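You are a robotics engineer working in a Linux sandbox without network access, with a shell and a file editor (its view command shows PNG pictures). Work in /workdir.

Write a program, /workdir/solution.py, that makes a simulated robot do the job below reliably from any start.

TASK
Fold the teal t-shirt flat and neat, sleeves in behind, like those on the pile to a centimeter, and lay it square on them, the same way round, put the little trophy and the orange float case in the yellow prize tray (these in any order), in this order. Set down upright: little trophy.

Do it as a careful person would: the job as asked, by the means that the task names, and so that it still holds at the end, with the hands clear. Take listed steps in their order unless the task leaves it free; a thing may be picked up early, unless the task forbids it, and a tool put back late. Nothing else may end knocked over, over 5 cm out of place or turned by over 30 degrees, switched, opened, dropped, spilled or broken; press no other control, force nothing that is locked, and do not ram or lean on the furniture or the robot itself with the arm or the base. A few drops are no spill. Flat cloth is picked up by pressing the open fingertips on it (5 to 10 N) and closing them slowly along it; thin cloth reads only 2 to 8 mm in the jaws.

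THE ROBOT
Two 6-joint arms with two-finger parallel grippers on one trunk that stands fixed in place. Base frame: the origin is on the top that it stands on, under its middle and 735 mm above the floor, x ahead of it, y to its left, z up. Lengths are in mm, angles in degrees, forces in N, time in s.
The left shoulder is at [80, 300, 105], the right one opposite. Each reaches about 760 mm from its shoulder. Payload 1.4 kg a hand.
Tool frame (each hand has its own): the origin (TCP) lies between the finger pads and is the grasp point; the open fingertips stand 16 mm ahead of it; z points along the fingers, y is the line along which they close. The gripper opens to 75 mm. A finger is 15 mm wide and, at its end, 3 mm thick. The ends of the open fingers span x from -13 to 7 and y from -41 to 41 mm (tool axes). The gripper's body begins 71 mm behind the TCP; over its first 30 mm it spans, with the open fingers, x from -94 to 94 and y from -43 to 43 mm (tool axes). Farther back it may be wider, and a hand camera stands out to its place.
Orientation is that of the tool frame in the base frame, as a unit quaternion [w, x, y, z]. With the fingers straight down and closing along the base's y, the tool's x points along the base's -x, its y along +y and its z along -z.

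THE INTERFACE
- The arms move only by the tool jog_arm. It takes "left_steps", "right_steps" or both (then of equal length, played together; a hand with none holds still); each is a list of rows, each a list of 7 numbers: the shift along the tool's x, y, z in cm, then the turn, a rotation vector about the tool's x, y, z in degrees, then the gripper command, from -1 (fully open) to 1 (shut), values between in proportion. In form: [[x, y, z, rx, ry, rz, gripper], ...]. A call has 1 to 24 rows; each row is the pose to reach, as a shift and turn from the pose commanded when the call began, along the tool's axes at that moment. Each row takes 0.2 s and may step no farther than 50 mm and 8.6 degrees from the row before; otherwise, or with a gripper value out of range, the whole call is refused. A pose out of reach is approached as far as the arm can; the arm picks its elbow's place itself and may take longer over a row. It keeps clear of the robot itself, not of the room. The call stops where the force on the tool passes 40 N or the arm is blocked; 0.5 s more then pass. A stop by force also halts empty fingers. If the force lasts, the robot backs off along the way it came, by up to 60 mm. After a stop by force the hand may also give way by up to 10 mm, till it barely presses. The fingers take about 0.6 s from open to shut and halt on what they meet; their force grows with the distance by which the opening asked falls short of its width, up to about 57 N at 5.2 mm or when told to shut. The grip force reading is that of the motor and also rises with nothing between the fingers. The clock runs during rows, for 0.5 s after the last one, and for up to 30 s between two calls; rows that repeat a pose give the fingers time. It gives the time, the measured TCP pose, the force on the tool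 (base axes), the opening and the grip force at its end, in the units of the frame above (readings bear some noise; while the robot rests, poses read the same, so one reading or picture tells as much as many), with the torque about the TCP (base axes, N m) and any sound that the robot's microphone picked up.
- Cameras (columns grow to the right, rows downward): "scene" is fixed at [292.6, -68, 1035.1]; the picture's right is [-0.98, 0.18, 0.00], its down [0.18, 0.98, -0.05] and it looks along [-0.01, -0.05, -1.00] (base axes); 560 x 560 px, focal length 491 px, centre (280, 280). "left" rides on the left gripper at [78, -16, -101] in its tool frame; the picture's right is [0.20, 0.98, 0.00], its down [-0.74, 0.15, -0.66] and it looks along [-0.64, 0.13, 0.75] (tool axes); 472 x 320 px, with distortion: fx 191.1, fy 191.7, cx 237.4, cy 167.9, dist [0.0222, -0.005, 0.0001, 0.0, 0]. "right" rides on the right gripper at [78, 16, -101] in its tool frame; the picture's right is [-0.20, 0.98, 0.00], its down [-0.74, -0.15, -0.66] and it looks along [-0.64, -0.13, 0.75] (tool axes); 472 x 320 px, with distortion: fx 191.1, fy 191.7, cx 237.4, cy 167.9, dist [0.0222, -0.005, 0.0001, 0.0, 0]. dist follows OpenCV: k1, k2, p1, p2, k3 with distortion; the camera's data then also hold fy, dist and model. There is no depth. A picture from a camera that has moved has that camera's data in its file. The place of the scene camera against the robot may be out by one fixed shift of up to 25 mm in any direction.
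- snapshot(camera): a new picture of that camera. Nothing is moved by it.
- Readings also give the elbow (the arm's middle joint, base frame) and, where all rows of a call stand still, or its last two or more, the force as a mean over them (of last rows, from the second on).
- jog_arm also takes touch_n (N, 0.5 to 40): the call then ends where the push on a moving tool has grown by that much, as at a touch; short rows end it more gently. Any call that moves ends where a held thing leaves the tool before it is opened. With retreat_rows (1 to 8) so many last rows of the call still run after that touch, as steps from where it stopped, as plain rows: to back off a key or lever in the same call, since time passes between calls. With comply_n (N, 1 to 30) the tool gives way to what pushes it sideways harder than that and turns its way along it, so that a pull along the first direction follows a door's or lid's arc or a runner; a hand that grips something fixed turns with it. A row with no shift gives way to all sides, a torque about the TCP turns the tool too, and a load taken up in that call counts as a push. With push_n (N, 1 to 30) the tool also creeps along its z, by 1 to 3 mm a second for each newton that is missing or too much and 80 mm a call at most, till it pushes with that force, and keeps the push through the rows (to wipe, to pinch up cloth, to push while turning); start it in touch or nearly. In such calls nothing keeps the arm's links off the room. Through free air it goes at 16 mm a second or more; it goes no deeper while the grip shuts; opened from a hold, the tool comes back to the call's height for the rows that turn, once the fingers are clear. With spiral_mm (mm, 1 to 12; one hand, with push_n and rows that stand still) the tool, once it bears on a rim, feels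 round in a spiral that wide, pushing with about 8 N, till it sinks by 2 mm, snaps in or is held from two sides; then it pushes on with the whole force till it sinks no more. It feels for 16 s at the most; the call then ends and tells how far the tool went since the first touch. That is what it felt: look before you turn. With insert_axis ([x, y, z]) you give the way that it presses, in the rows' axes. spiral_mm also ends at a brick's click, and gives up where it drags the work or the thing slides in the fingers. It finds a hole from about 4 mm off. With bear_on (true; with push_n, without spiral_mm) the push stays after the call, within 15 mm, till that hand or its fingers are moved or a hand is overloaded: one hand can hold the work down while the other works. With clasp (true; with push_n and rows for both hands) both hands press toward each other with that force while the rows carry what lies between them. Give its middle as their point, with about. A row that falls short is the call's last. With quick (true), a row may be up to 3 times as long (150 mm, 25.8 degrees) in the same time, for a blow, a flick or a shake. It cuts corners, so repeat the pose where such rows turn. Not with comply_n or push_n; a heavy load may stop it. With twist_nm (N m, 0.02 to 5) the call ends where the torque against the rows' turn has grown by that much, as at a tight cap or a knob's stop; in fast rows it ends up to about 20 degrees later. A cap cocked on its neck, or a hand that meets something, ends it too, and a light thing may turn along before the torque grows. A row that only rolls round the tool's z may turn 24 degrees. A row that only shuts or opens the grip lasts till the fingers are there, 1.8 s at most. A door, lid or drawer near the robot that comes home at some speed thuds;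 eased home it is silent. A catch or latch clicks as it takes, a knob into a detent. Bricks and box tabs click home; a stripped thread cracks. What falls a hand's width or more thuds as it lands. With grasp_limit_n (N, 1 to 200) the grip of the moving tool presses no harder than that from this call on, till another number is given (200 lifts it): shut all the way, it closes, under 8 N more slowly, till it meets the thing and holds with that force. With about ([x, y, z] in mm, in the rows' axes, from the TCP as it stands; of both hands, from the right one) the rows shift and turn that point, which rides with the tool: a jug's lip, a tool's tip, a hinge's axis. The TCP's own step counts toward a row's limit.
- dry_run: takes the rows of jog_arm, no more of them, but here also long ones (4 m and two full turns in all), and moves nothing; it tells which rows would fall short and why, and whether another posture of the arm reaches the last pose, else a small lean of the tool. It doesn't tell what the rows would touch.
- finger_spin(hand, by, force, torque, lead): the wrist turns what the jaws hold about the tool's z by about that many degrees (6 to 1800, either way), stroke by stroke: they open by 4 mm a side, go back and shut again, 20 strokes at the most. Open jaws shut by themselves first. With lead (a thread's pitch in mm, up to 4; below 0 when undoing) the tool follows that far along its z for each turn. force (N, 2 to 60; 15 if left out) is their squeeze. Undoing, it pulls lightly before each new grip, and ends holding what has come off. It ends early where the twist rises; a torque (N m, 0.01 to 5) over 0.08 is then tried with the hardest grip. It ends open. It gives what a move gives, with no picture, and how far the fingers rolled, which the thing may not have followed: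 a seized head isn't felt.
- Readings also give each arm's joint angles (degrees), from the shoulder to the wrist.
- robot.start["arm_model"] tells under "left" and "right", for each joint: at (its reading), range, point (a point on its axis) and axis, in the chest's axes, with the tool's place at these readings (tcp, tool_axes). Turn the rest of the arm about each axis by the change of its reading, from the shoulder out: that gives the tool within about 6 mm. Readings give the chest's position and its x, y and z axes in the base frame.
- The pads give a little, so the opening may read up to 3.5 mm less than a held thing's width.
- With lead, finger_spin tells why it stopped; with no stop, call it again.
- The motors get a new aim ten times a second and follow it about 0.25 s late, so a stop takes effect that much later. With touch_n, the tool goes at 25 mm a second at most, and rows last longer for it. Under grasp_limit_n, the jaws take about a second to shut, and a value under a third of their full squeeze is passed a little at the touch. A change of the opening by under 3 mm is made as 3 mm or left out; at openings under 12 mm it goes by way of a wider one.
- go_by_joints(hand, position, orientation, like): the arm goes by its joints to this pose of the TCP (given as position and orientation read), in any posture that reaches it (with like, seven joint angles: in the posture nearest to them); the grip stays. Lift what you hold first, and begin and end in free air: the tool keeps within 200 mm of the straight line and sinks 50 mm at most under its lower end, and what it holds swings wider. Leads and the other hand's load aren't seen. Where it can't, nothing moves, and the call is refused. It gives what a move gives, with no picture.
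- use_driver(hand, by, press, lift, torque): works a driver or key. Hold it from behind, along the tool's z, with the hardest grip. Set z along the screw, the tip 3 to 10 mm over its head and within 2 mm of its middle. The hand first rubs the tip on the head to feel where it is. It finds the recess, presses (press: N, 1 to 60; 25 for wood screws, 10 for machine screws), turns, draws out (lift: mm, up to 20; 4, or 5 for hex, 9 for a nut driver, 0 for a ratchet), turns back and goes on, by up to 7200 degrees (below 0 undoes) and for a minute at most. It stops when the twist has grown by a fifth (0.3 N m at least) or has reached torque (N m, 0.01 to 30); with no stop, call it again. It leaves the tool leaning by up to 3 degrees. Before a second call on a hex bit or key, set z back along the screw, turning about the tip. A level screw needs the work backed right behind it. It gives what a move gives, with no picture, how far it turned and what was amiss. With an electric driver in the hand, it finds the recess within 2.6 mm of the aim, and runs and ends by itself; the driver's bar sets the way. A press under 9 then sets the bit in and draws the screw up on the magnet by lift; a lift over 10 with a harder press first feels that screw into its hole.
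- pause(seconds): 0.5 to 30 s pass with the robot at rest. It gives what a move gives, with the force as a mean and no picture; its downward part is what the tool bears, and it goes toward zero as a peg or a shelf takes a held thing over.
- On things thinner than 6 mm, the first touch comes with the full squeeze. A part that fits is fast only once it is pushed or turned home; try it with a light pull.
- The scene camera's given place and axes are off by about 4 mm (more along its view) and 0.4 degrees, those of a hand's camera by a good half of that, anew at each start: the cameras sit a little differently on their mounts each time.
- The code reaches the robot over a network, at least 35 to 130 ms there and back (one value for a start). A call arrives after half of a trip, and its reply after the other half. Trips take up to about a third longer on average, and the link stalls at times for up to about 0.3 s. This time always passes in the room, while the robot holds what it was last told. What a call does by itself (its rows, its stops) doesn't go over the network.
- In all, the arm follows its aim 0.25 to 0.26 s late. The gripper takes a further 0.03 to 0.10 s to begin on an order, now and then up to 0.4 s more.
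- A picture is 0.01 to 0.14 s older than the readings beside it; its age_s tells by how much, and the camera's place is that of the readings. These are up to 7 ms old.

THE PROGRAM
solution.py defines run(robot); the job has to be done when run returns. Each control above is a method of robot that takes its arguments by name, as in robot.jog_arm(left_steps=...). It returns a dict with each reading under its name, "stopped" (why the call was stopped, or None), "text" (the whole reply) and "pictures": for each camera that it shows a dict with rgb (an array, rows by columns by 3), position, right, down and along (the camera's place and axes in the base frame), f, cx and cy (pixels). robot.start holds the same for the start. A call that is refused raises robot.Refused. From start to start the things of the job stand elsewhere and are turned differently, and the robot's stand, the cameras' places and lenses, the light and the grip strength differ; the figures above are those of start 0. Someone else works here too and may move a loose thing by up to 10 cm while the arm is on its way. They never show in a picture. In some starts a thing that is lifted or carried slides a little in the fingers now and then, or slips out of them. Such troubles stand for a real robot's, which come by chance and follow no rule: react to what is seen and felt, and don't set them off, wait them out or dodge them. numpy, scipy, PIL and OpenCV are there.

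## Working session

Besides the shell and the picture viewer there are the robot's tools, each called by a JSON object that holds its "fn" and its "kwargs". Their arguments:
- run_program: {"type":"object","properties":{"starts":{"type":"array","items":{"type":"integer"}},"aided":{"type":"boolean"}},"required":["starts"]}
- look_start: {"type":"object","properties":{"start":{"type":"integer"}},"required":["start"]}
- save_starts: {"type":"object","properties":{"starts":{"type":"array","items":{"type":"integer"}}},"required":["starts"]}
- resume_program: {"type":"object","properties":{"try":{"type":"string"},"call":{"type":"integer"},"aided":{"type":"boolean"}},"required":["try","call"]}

Start 0 reads:
t: 0.0
left_position: [398.8, 296.9, 112.4]
left_orientation: [-0.007, -0.001, 1.0, -0.003]
left_ft_force: [0.3, -0.5, 0.4]
left_moment: [0.01, 0.0, -0.02]
left_finger_gap: 75.0
left_gripper_force: 0.1
left_joint angles: [0.4, 25.6, 0.0, 76.1, 79.1, 89.7, 0.4]
left_elbow: [194.2, 299.1, 342.9]
right_position: [197.2, -523.3, 118.6]
right_orientation: [-0.003, 0.0, 1.0, -0.003]
right_ft_force: [-0.5, 0.1, 0.7]
right_moment: [0.02, 0.01, 0.0]
right_finger_gap: 75.0
right_gripper_force: 0.1
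right_joint angles: [-50.7, 3.2, 0.0, 102.8, 73.8, 90.5, -50.7]
right_elbow: [81.9, -326.9, 369.2]
chest position: [-0.1, 0.1, 105.1]
chest axes: [[1.0, 0.0, 0.0], [0.0, 1.0, 0.0], [0.0, 0.0, 1.0]]
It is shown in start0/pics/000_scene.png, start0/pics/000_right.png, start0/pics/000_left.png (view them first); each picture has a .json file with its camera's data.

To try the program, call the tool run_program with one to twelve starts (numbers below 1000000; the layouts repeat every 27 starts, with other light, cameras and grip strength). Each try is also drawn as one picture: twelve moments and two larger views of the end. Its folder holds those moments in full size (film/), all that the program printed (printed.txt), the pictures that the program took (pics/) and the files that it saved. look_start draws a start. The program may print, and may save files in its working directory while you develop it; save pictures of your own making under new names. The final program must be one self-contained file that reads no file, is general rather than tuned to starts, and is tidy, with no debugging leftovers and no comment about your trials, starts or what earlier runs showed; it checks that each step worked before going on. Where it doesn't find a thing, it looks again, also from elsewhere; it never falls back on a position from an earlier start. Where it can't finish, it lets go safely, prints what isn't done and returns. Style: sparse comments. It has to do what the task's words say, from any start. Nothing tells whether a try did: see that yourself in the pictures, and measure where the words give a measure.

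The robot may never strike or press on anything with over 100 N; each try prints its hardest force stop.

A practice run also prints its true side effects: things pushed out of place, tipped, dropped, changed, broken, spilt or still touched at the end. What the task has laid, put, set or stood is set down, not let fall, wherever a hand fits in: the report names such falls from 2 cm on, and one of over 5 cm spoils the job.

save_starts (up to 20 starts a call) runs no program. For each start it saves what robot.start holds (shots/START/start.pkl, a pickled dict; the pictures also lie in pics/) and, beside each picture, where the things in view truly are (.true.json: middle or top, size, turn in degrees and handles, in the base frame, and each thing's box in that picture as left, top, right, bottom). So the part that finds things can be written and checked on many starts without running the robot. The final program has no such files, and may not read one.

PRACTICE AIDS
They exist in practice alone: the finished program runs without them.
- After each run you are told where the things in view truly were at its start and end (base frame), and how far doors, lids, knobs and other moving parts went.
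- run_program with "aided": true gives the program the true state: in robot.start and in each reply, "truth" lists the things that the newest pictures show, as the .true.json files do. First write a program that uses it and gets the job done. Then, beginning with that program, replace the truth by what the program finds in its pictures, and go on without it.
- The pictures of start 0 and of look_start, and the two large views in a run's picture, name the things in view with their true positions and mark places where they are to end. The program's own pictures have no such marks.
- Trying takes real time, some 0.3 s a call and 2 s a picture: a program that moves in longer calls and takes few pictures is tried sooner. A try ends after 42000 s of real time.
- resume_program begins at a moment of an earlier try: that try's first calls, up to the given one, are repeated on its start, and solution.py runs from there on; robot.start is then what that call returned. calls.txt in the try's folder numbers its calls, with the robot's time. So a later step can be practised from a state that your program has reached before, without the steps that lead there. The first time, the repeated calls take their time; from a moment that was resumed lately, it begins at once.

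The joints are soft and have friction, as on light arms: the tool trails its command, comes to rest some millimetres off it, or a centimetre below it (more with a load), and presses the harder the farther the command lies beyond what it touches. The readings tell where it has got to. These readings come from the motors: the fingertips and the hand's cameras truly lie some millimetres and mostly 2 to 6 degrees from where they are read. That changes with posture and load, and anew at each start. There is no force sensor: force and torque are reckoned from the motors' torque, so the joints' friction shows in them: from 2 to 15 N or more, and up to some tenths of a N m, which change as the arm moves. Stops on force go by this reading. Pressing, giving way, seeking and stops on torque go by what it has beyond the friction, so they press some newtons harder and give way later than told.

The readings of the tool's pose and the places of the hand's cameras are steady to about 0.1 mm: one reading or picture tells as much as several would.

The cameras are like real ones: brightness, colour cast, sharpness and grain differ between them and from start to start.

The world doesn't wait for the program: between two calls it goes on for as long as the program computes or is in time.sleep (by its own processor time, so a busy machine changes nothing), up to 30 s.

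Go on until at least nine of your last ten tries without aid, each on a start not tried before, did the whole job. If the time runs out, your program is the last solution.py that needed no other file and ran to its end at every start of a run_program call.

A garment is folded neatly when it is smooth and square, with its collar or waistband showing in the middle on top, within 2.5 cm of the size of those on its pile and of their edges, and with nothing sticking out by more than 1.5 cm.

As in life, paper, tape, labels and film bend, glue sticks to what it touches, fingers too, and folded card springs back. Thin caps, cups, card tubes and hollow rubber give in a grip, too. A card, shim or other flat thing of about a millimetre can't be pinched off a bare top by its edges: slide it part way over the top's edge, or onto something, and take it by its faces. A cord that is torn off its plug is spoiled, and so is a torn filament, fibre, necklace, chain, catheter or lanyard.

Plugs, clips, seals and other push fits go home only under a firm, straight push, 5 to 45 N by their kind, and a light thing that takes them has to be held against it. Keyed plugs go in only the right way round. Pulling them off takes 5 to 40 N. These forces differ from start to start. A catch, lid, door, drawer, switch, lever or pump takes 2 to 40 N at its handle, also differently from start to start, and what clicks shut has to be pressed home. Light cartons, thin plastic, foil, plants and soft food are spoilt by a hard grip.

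```bash
cd /workdir; ls -laR . | head -50; cat start0/pics/*.json; nproc; free -g; python3 -V; python3 -c "import numpy, scipy, cv2, PIL; print(numpy.__version__, scipy.__version__, cv2.__version__, PIL.__version__)"; pip list 2>/dev/null
```

```text
.:
total 16
drwxr-xr-x  4 agent agent 4096 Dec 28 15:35 .
drwxr-xr-x 22 root  root  4096 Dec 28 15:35 ..
drwxr-xr-x  2 agent agent 4096 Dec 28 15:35 pics
drwxr-xr-x  3 agent agent 4096 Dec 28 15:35 start0

./pics:
total 8
drwxr-xr-x 2 agent agent 4096 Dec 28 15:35 .
drwxr-xr-x 4 agent agent 4096 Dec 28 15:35 ..

./start0:
total 12
drwxr-xr-x 3 agent agent 4096 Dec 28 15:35 .
drwxr-xr-x 4 agent agent 4096 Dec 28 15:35 ..
drwxr-xr-x 2 agent agent 4096 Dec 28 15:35 pics

./start0/pics:
total 832
drwxr-xr-x 2 agent agent   4096 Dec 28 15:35 .
drwxr-xr-x 3 agent agent   4096 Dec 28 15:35 ..
-rw-r--r-- 1 agent agent    268 Jan  1  1970 000_left.json
-rw-r--r-- 1 agent agent 220556 Jan  1  1970 000_left.png
-rw-r--r-- 1 agent agent    272 Jan  1  1970 000_right.json
-rw-r--r-- 1 agent agent 186807 Jan  1  1970 000_right.png
-rw-r--r-- 1 agent agent    196 Jan  1  1970 000_scene.json
-rw-r--r-- 1 agent agent 421345 Jan  1  1970 000_scene.png
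{"position": [321.5, 280.0, 213.8], "right": [-0.2041, 0.979, -0.002], "down": [0.7489, 0.1575, 0.6437], "along": [0.6304, 0.1299, -0.7654], "f": 191.1, "cx": 237.4, "cy": 167.9, "fy": 191.7, "dist": [0.0222, -0.005, 0.0001, 0.0, 0], "model": "radial", "age_s": 0.034}{"position": [119.9, -506.1, 219.1], "right": [0.2031, 0.9791, -0.0091], "down": [0.7432, -0.1481, 0.6524], "along": [0.6375, -0.1393, -0.7578], "f": 191.1, "cx": 237.4, "cy": 167.9, "fy": 191.7, "dist": [0.0222, -0.005, 0.0001, 0.0, 0], "model": "radial", "age_s": 0.027}{"position": [292.6, -68.0, 1035.1], "right": [-0.9831, 0.1833, 0.0], "down": [0.1831, 0.9819, -0.0495], "along": [-0.0091, -0.0487, -0.9988], "f": 490.9, "cx": 280.0, "cy": 280.0, "age_s": 0.054}2
               total        used        free      shared  buff/cache   available
Mem:               3           0           3           0           0           3
Swap:              0           0           0
Python 3.13.15
2.3.5 1.16.1 4.12.0 12.3.0
```

View /workdir/start0/pics/000_scene.png

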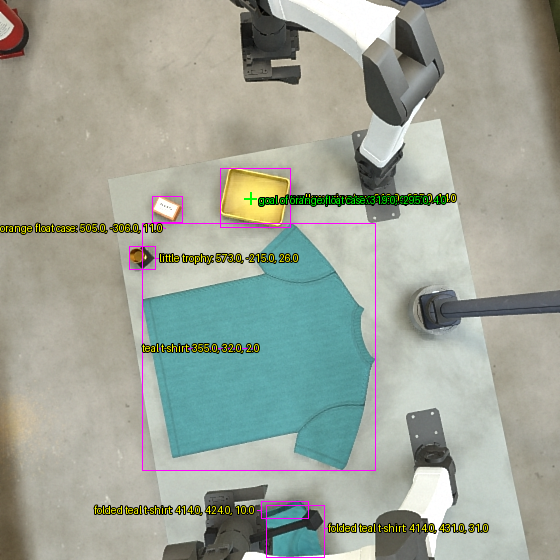

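View /workdir/start0/pics/000_left.png

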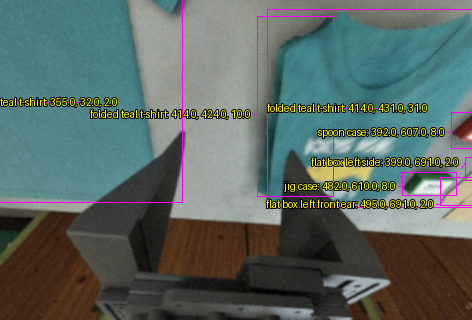

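View /workdir/start0/pics/000_right.png

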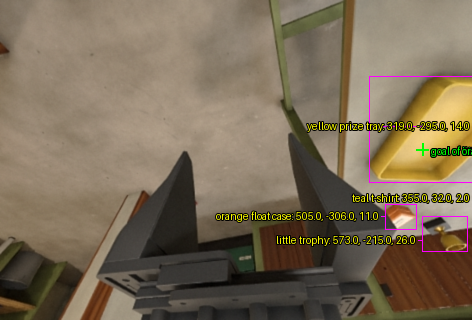

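{"fn": "save_starts", "kwargs": {"starts": [0,1,2,3,4,5,6,7,8,9,10,11,12,13,14,15,16,17,18,19]}}

```text
shots/0: start.pkl, pics/000_scene.true.json, pics/000_right.true.json, pics/000_left.true.json
shots/1: start.pkl, pics/000_scene.true.json, pics/000_right.true.json, pics/000_left.true.json
shots/2: start.pkl, pics/000_scene.true.json, pics/000_right.true.json, pics/000_left.true.json
shots/3: start.pkl, pics/000_scene.true.json, pics/000_right.true.json, pics/000_left.true.json
shots/4: start.pkl, pics/000_scene.true.json, pics/000_right.true.json, pics/000_left.true.json
shots/5: start.pkl, pics/000_scene.true.json, pics/000_right.true.json, pics/000_left.true.json
shots/6: start.pkl, pics/000_scene.true.json, pics/000_right.true.json, pics/000_left.true.json
shots/7: start.pkl, pics/000_scene.true.json, pics/000_right.true.json, pics/000_left.true.json
shots/8: start.pkl, pics/000_scene.true.json, pics/000_right.true.json, pics/000_left.true.json
shots/9: start.pkl, pics/000_scene.true.json, pics/000_right.true.json, pics/000_left.true.json
shots/10: start.pkl, pics/000_scene.true.json, pics/000_right.true.json, pics/000_left.true.json
shots/11: start.pkl, pics/000_scene.true.json, pics/000_right.true.json, pics/000_left.true.json
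shots/12: start.pkl, pics/000_scene.true.json, pics/000_right.true.json, pics/000_left.true.json
shots/13: start.pkl, pics/000_scene.true.json, pics/000_right.true.json, pics/000_left.true.json
shots/14: start.pkl, pics/000_scene.true.json, pics/000_right.true.json, pics/000_left.true.json
shots/15: start.pkl, pics/000_scene.true.json, pics/000_right.true.json, pics/000_left.true.json
shots/16: start.pkl, pics/000_scene.true.json, pics/000_right.true.json, pics/000_left.true.json
shots/17: start.pkl, pics/000_scene.true.json, pics/000_right.true.json, pics/000_left.true.json
shots/18: start.pkl, pics/000_scene.true.json, pics/000_right.true.json, pics/000_left.true.json
shots/19: start.pkl, pics/000_scene.true.json, pics/000_right.true.json, pics/000_left.true.json
```

{"fn": "look_start", "kwargs": {"start": 1}}

```text
t: 0.0
left_position: [392.5, 296.2, 114.1]
left_orientation: [-0.02, -0.001, 1.0, -0.003]
left_ft_force: [-0.2, 0.5, -0.3]
left_moment: [-0.02, 0.03, 0.01]
left_finger_gap: 75.0
left_gripper_force: 0.2
left_joint angles: [0.4, 25.6, 0.0, 76.1, 80.6, 89.7, 0.5]
left_elbow: [194.0, 299.1, 342.9]
right_position: [188.6, -629.9, 117.3]
right_orientation: [0.001, 0.002, 1.0, -0.011]
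right_ft_force: [-0.2, -0.5, -0.3]
right_moment: [-0.02, 0.0, 0.01]
right_finger_gap: 75.0
right_gripper_force: 0.0
right_joint angles: [-62.2, 21.3, 0.0, 81.0, 76.6, 90.4, -62.0]
right_elbow: [113.9, -401.9, 351.0]
chest position: [0.0, 0.0, 105.1]
chest axes: [[1.0, 0.0, 0.0], [0.0, 1.0, 0.0], [0.0, 0.0, 1.0]]
pictures: runs/002_start1/pics/000_scene.png, runs/002_start1/pics/000_right.png, runs/002_start1/pics/000_left.png
```

```bash
cd /workdir; ls; ls shots/0 shots/0/pics runs/*; cat shots/0/pics/*.true.json; python3 -c "
import pickle
s=pickle.load(open('shots/0/start.pkl','rb'))
for k,v in s.items():
    if k=='pictures':
        for c,p in v.items(): print(c,{kk:(vv if kk!='rgb' else vv.shape) for kk,vv in p.items()})
    else: print(k,v)
"
```

```text
pics
runs
shots
start0
runs/002_start1:
pics

shots/0:
pics
start.pkl

shots/0/pics:
000_left.json
000_left.png
000_left.true.json
000_right.json
000_right.png
000_right.true.json
000_scene.json
000_scene.png
000_scene.true.json
{"time_s": 0.0, "things": [{"name": "teal t-shirt", "centre": [355.0, 32.0, 2.0], "corners": [[582.0, 204.0, 2.0], [234.0, 281.0, 3.0], [246.0, -223.0, 3.0], [590.0, -129.0, 2.0]], "top_z": 9.0, "own_corners": [[582.0, 204.0, 2.0], [590.0, -129.0, 2.0], [246.0, -223.0, 3.0], [234.0, 281.0, 3.0]], "lies_open": 1.0, "neck": [152.0, 27.0, 2.0], "box": [-15, -3, 182, 202]}, {"name": "little trophy", "centre": [573.0, -215.0, 26.0], "size": [34.0, 34.0, 52.0], "yaw": 122.0, "tilt": 0, "foot_top_z": [0.0, 52.0]}, {"name": "derby tray", "top": [319.0, -295.0, 4.0], "size": [94.0, 124.0], "yaw": 68.0}, {"name": "orange float case", "centre": [505.0, -306.0, 11.0], "size": [50.0, 34.0, 22.0], "yaw": 144.0, "tilt": 0, "foot_top_z": [0.0, 22.0]}, {"name": "folded teal t-shirt", "centre": [414.0, 431.0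, 31.0], "size": [189.0, 229.0, 21.0], "yaw": 97.0, "tilt": 0, "foot_top_z": [21.0, 42.0], "box": [267, 9, 489, 207]}, {"name": "folded teal t-shirt", "centre": [414.0, 424.0, 10.0], "size": [189.0, 229.0, 21.0], "yaw": 94.0, "tilt": 0, "foot_top_z": [-2.0, 22.0], "box": [257, 16, 333, 196]}, {"name": "yellow prize tray", "centre": [319.0, -295.0, 14.0], "size": [100.0, 130.0, 28.0], "yaw": 68.0, "tilt": 0, "foot_top_z": [0.0, 28.0]}, {"name": "spoon case", "centre": [392.0, 607.0, 8.0], "size": [52.0, 30.0, 16.0], "yaw": 82.0, "tilt": 0, "foot_top_z": [0.0, 16.0], "box": [451, 112, 489, 148]}, {"name": "jig case", "centre": [482.0, 610.0, 8.0], "size": [52.0, 34.0, 16.0], "yaw": 96.0, "tilt": 0, "foot_top_z": [0.0, 16.0], "box": [402, 172, 456, 195]}, {"name": "flat box left side", "centre": [399.0, 691.0, 2.0], "moves": "turns", "axis": [-1.0, 0.0, 0.0], "pivot": [399.0, 714.0, 2.0], "now": 0.0, "shut_open": [90.0, 0.0], "box": [465, 157, 489, 180]}, {"name": "flat box left front ear", "centre": [495.0, 691.0, 2.0], "handles": [[518.0, 700.0, 2.0]], "moves": "turns", "axis": [0.0, -1.0, 0.0], "pivot": [467.0, 690.0, 2.0], "now": -0.0, "shut_open": [90.0, 0.0], "box": [440, 177, 489, 205]}]}{"time_s": 0.0, "things": [{"name": "teal t-shirt", "centre": [355.0, 32.0, 2.0], "corners": [[582.0, 204.0, 2.0], [234.0, 281.0, 3.0], [246.0, -223.0, 3.0], [590.0, -129.0, 2.0]], "top_z": 9.0, "own_corners": [[582.0, 204.0, 2.0], [590.0, -129.0, 2.0], [246.0, -223.0, 3.0], [234.0, 281.0, 3.0]], "lies_open": 1.0, "neck": [152.0, 27.0, 2.0], "box": [481, 211, 489, 221]}, {"name": "little trophy", "centre": [573.0, -215.0, 26.0], "size": [34.0, 34.0, 52.0], "yaw": 122.0, "tilt": 0, "foot_top_z": [0.0, 52.0], "box": [422, 216, 467, 251]}, {"name": "derby tray", "top": [319.0, -295.0, 4.0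], "size": [94.0, 124.0], "yaw": 68.0}, {"name": "orange float case", "centre": [505.0, -306.0, 11.0], "size": [50.0, 34.0, 22.0], "yaw": 144.0, "tilt": 0, "foot_top_z": [0.0, 22.0], "box": [385, 204, 416, 229]}, {"name": "folded teal t-shirt", "centre": [414.0, 431.0, 31.0], "size": [189.0, 229.0, 21.0], "yaw": 97.0, "tilt": 0, "foot_top_z": [21.0, 42.0]}, {"name": "folded teal t-shirt", "centre": [414.0, 424.0, 10.0], "size": [189.0, 229.0, 21.0], "yaw": 94.0, "tilt": 0, "foot_top_z": [-2.0, 22.0]}, {"name": "yellow prize tray", "centre": [319.0, -295.0, 14.0], "size": [100.0, 130.0, 28.0], "yaw": 68.0, "tilt": 0, "foot_top_z": [0.0, 28.0], "box": [369, 76, 489, 182]}, {"name": "spoon case", "centre": [392.0, 607.0, 8.0], "size": [52.0, 30.0, 16.0], "yaw": 82.0, "tilt": 0, "foot_top_z": [0.0, 16.0]}, {"name": "jig case", "centre": [482.0, 610.0, 8.0], "size": [52.0, 34.0, 16.0], "yaw": 96.0, "tilt": 0, "foot_top_z": [0.0, 16.0]}, {"name": "flat box left side", "centre": [399.0, 691.0, 2.0], "moves": "turns", "axis": [-1.0, 0.0, 0.0], "pivot": [399.0, 714.0, 2.0], "now": 0.0, "shut_open": [90.0, 0.0]}, {"name": "flat box left front ear", "centre": [495.0, 691.0, 2.0], "handles": [[518.0, 700.0, 2.0]], "moves": "turns", "axis": [0.0, -1.0, 0.0], "pivot": [467.0, 690.0, 2.0], "now": -0.0, "shut_open": [90.0, 0.0]}]}{"time_s": 0.0, "things": [{"name": "teal t-shirt", "centre": [355.0, 32.0, 2.0], "corners": [[582.0, 204.0, 2.0], [234.0, 281.0, 3.0], [246.0, -223.0, 3.0], [590.0, -129.0, 2.0]], "top_z": 9.0, "own_corners": [[582.0, 204.0, 2.0], [590.0, -129.0, 2.0], [246.0, -223.0, 3.0], [234.0, 281.0, 3.0]], "lies_open": 1.0, "neck": [152.0, 27.0, 2.0], "box": [142, 223, 375, 470]}, {"name": "little trophy", "centre": [573.0, -215.0, 26.0], "size": [34.0, 34.0, 52.0], "yaw":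 122.0, "tilt": 0, "foot_top_z": [0.0, 52.0], "box": [129, 246, 155, 269]}, {"name": "derby tray", "top": [319.0, -295.0, 4.0], "size": [94.0, 124.0], "yaw": 68.0}, {"name": "orange float case", "centre": [505.0, -306.0, 11.0], "size": [50.0, 34.0, 22.0], "yaw": 144.0, "tilt": 0, "foot_top_z": [0.0, 22.0], "box": [152, 196, 182, 222]}, {"name": "folded teal t-shirt", "centre": [414.0, 431.0, 31.0], "size": [189.0, 229.0, 21.0], "yaw": 97.0, "tilt": 0, "foot_top_z": [21.0, 42.0], "box": [266, 505, 324, 557]}, {"name": "folded teal t-shirt", "centre": [414.0, 424.0, 10.0], "size": [189.0, 229.0, 21.0], "yaw": 94.0, "tilt": 0, "foot_top_z": [-2.0, 22.0], "box": [261, 501, 308, 518]}, {"name": "yellow prize tray", "centre": [319.0, -295.0, 14.0], "size": [100.0, 130.0, 28.0], "yaw": 68.0, "tilt": 0, "foot_top_z": [0.0, 28.0], "box": [220, 168, 290, 227]}, {"name": "spoon case", "centre": [392.0, 607.0, 8.0], "size": [52.0, 30.0, 16.0], "yaw": 82.0, "tilt": 0, "foot_top_z": [0.0, 16.0]}, {"name": "jig case", "centre": [482.0, 610.0, 8.0], "size": [52.0, 34.0, 16.0], "yaw": 96.0, "tilt": 0, "foot_top_z": [0.0, 16.0]}, {"name": "flat box left side", "centre": [399.0, 691.0, 2.0], "moves": "turns", "axis": [-1.0, 0.0, 0.0], "pivot": [399.0, 714.0, 2.0], "now": 0.0, "shut_open": [90.0, 0.0]}, {"name": "flat box left front ear", "centre": [495.0, 691.0, 2.0], "handles": [[518.0, 700.0, 2.0]], "moves": "turns", "axis": [0.0, -1.0, 0.0], "pivot": [467.0, 690.0, 2.0], "now": -0.0, "shut_open": [90.0, 0.0]}]}stopped None
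text t: 0.0
left_position: [398.8, 296.9, 112.4]
left_orientation: [-0.007, -0.001, 1.0, -0.003]
left_ft_force: [0.3, -0.5, 0.4]
left_moment: [0.01, 0.0, -0.02]
left_finger_gap: 75.0
left_gripper_force: 0.1
left_joint angles: [0.4, 25.6, 0.0, 76.1, 79.1, 89.7, 0.4]
left_elbow: [194.2, 299.1, 342.9]
right_position: [197.2, -523.3, 118.6]
right_orientation: [-0.003, 0.0, 1.0, -0.003]
right_ft_force: [-0.5, 0.1, 0.7]
right_moment: [0.02, 0.01, 0.0]
right_finger_gap: 75.0
right_gripper_force: 0.1
right_joint angles: [-50.7, 3.2, 0.0, 102.8, 73.8, 90.5, -50.7]
right_elbow: [81.9, -326.9, 369.2]
chest position: [-0.1, 0.1, 105.1]
chest axes: [[1.0, 0.0, 0.0], [0.0, 1.0, 0.0], [0.0, 0.0, 1.0]]
t 0.0
left_position [398.8, 296.9, 112.4]
left_orientation [-0.007, -0.001, 1.0, -0.003]
left_ft_force [0.3, -0.5, 0.4]
left_moment [0.01, 0.0, -0.02]
left_finger_gap 75.0
left_gripper_force 0.1
left_joint angles [0.4, 25.6, 0.0, 76.1, 79.1, 89.7, 0.4]
left_elbow [194.2, 299.1, 342.9]
right_position [197.2, -523.3, 118.6]
right_orientation [-0.003, 0.0, 1.0, -0.003]
right_ft_force [-0.5, 0.1, 0.7]
right_moment [0.02, 0.01, 0.0]
right_finger_gap 75.0
right_gripper_force 0.1
right_joint angles [-50.7, 3.2, 0.0, 102.8, 73.8, 90.5, -50.7]
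right_elbow [81.9, -326.9, 369.2]
chest position [-0.1, 0.1, 105.1]
chest axes [[1.0, 0.0, 0.0], [0.0, 1.0, 0.0], [0.0, 0.0, 1.0]]
scene {'position': array([ 292.6,  -68. , 1035.1]), 'right': array([-0.9831,  0.1833,  0.    ]), 'down': array([ 0.1831,  0.9819, -0.0495]), 'along': array([-0.0091, -0.0487, -0.9988]), 'f': 490.9, 'cx': 280.0, 'cy': 280.0, 'age_s': 0.054, 'rgb': (560, 560, 3)}
right {'position': array([ 119.9, -506.1,  219.1]), 'right': array([ 0.2031,  0.9791, -0.0091]), 'down': array([ 0.7432, -0.1481,  0.6524]), 'along': array([ 0.6375, -0.1393, -0.7578]), 'f': 191.1, 'cx': 237.4, 'cy': 167.9, 'fy': 191.7, 'dist': array([ 0.0222, -0.005 ,  0.0001,  0.    ,  0.    ]), 'model': 'radial', 'age_s': 0.027, 'rgb': (320, 472, 3)}
left {'position': array([321.5, 280. , 213.8]), 'right': array([-0.2041,  0.979 , -0.002 ]), 'down': array([0.7489, 0.1575, 0.6437]), 'along': array([ 0.6304,  0.1299, -0.7654]), 'f': 191.1, 'cx': 237.4, 'cy': 167.9, 'fy': 191.7, 'dist': array([ 0.0222, -0.005 ,  0.0001,  0.    ,  0.    ]), 'model': 'radial', 'age_s': 0.034, 'rgb': (320, 472, 3)}
arm_model {'left': {'at': [0.36, 25.58, 0.0, 76.15, 79.09, 89.73, 0.45], 'range': [[-148.0, 173.0], [-88.0, 118.0], [0.0, 0.0], [2.0, 175.0], [-88.0, 88.0], [2.0, 178.0], [-118.0, 118.0]], 'point': [[60.0, 300.0, -40.9], [80.0, 299.8, 0.0], [80.0, 299.8, 0.0], [194.0, 299.1, 238.2], [446.1, 297.5, 247.1], [484.5, 297.3, 172.6], [444.5, 297.4, 137.8]], 'axis': [[0.0, 0.0, -1.0], [0.0064, 1.0, 0.0], [0.0, 0.0, 0.0], [0.0064, 1.0, 0.0], [0.0064, 1.0, 0.0], [0.9999, -0.0064, -0.0141], [0.0142, 0.0046, 0.9999]], 'slides': [False, False, False, False, False, False, False], 'tcp': [398.7, 296.7, 7.5], 'tool_axes': [[-0.9999, -0.0015, 0.0142], [-0.0015, 1.0, -0.0046], [-0.0142, -0.0046, -0.9999]]}, 'right':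 {'at': [-50.67, 3.25, 0.0, 102.79, 73.8, 90.5, -50.68], 'range': [[-148.0, 173.0], [-88.0, 118.0], [0.0, 0.0], [2.0, 175.0], [-88.0, 88.0], [2.0, 178.0], [-118.0, 118.0]], 'point': [[60.0, -300.0, -40.9], [72.7, -315.5, 0.0], [72.7, -315.5, 0.0], [82.2, -327.0, 263.6], [241.9, -522.0, 253.6], [267.1, -552.7, 179.7], [241.9, -522.4, 144.3]], 'axis': [[0.0, 0.0, 1.0], [0.7735, 0.6338, 0.0], [0.0, 0.0, 0.0], [0.7735, 0.6338, 0.0], [0.7735, 0.6338, 0.0], [-0.6338, 0.7735, -0.0027], [-0.0051, -0.0076, -1.0]], 'slides': [False, False, False, False, False, False, False], 'tcp': [197.2, -523.4, 13.5], 'tool_axes': [[-1.0, -0.0003, 0.0051], [-0.0003, 1.0, -0.0076], [-0.0051, -0.0076, -1.0]]}}
```

{"fn": "save_starts", "kwargs": {"starts": [20,21,22,23,24,25,26,27,28,29,30,31,32,33,34,35,36,37,38,39]}}

```text
shots/20: start.pkl, pics/000_scene.true.json, pics/000_right.true.json, pics/000_left.true.json
shots/21: start.pkl, pics/000_scene.true.json, pics/000_right.true.json, pics/000_left.true.json
shots/22: start.pkl, pics/000_scene.true.json, pics/000_right.true.json, pics/000_left.true.json
shots/23: start.pkl, pics/000_scene.true.json, pics/000_right.true.json, pics/000_left.true.json
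shots/24: start.pkl, pics/000_scene.true.json, pics/000_right.true.json, pics/000_left.true.json
shots/25: start.pkl, pics/000_scene.true.json, pics/000_right.true.json, pics/000_left.true.json
shots/26: start.pkl, pics/000_scene.true.json, pics/000_right.true.json, pics/000_left.true.json
shots/27: start.pkl, pics/000_scene.true.json, pics/000_right.true.json, pics/000_left.true.json
shots/28: start.pkl, pics/000_scene.true.json, pics/000_right.true.json, pics/000_left.true.json
shots/29: start.pkl, pics/000_scene.true.json, pics/000_right.true.json, pics/000_left.true.json
shots/30: start.pkl, pics/000_scene.true.json, pics/000_right.true.json, pics/000_left.true.json
shots/31: start.pkl, pics/000_scene.true.json, pics/000_right.true.json, pics/000_left.true.json
shots/32: start.pkl, pics/000_scene.true.json, pics/000_right.true.json, pics/000_left.true.json
shots/33: start.pkl, pics/000_scene.true.json, pics/000_right.true.json, pics/000_left.true.json
shots/34: start.pkl, pics/000_scene.true.json, pics/000_right.true.json, pics/000_left.true.json
shots/35: start.pkl, pics/000_scene.true.json, pics/000_right.true.json, pics/000_left.true.json
shots/36: start.pkl, pics/000_scene.true.json, pics/000_right.true.json, pics/000_left.true.json
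shots/37: start.pkl, pics/000_scene.true.json, pics/000_right.true.json, pics/000_left.true.json
shots/38: start.pkl, pics/000_scene.true.json, pics/000_right.true.json, pics/000_left.true.json
shots/39: start.pkl, pics/000_scene.true.json, pics/000_right.true.json, pics/000_left.true.json
```

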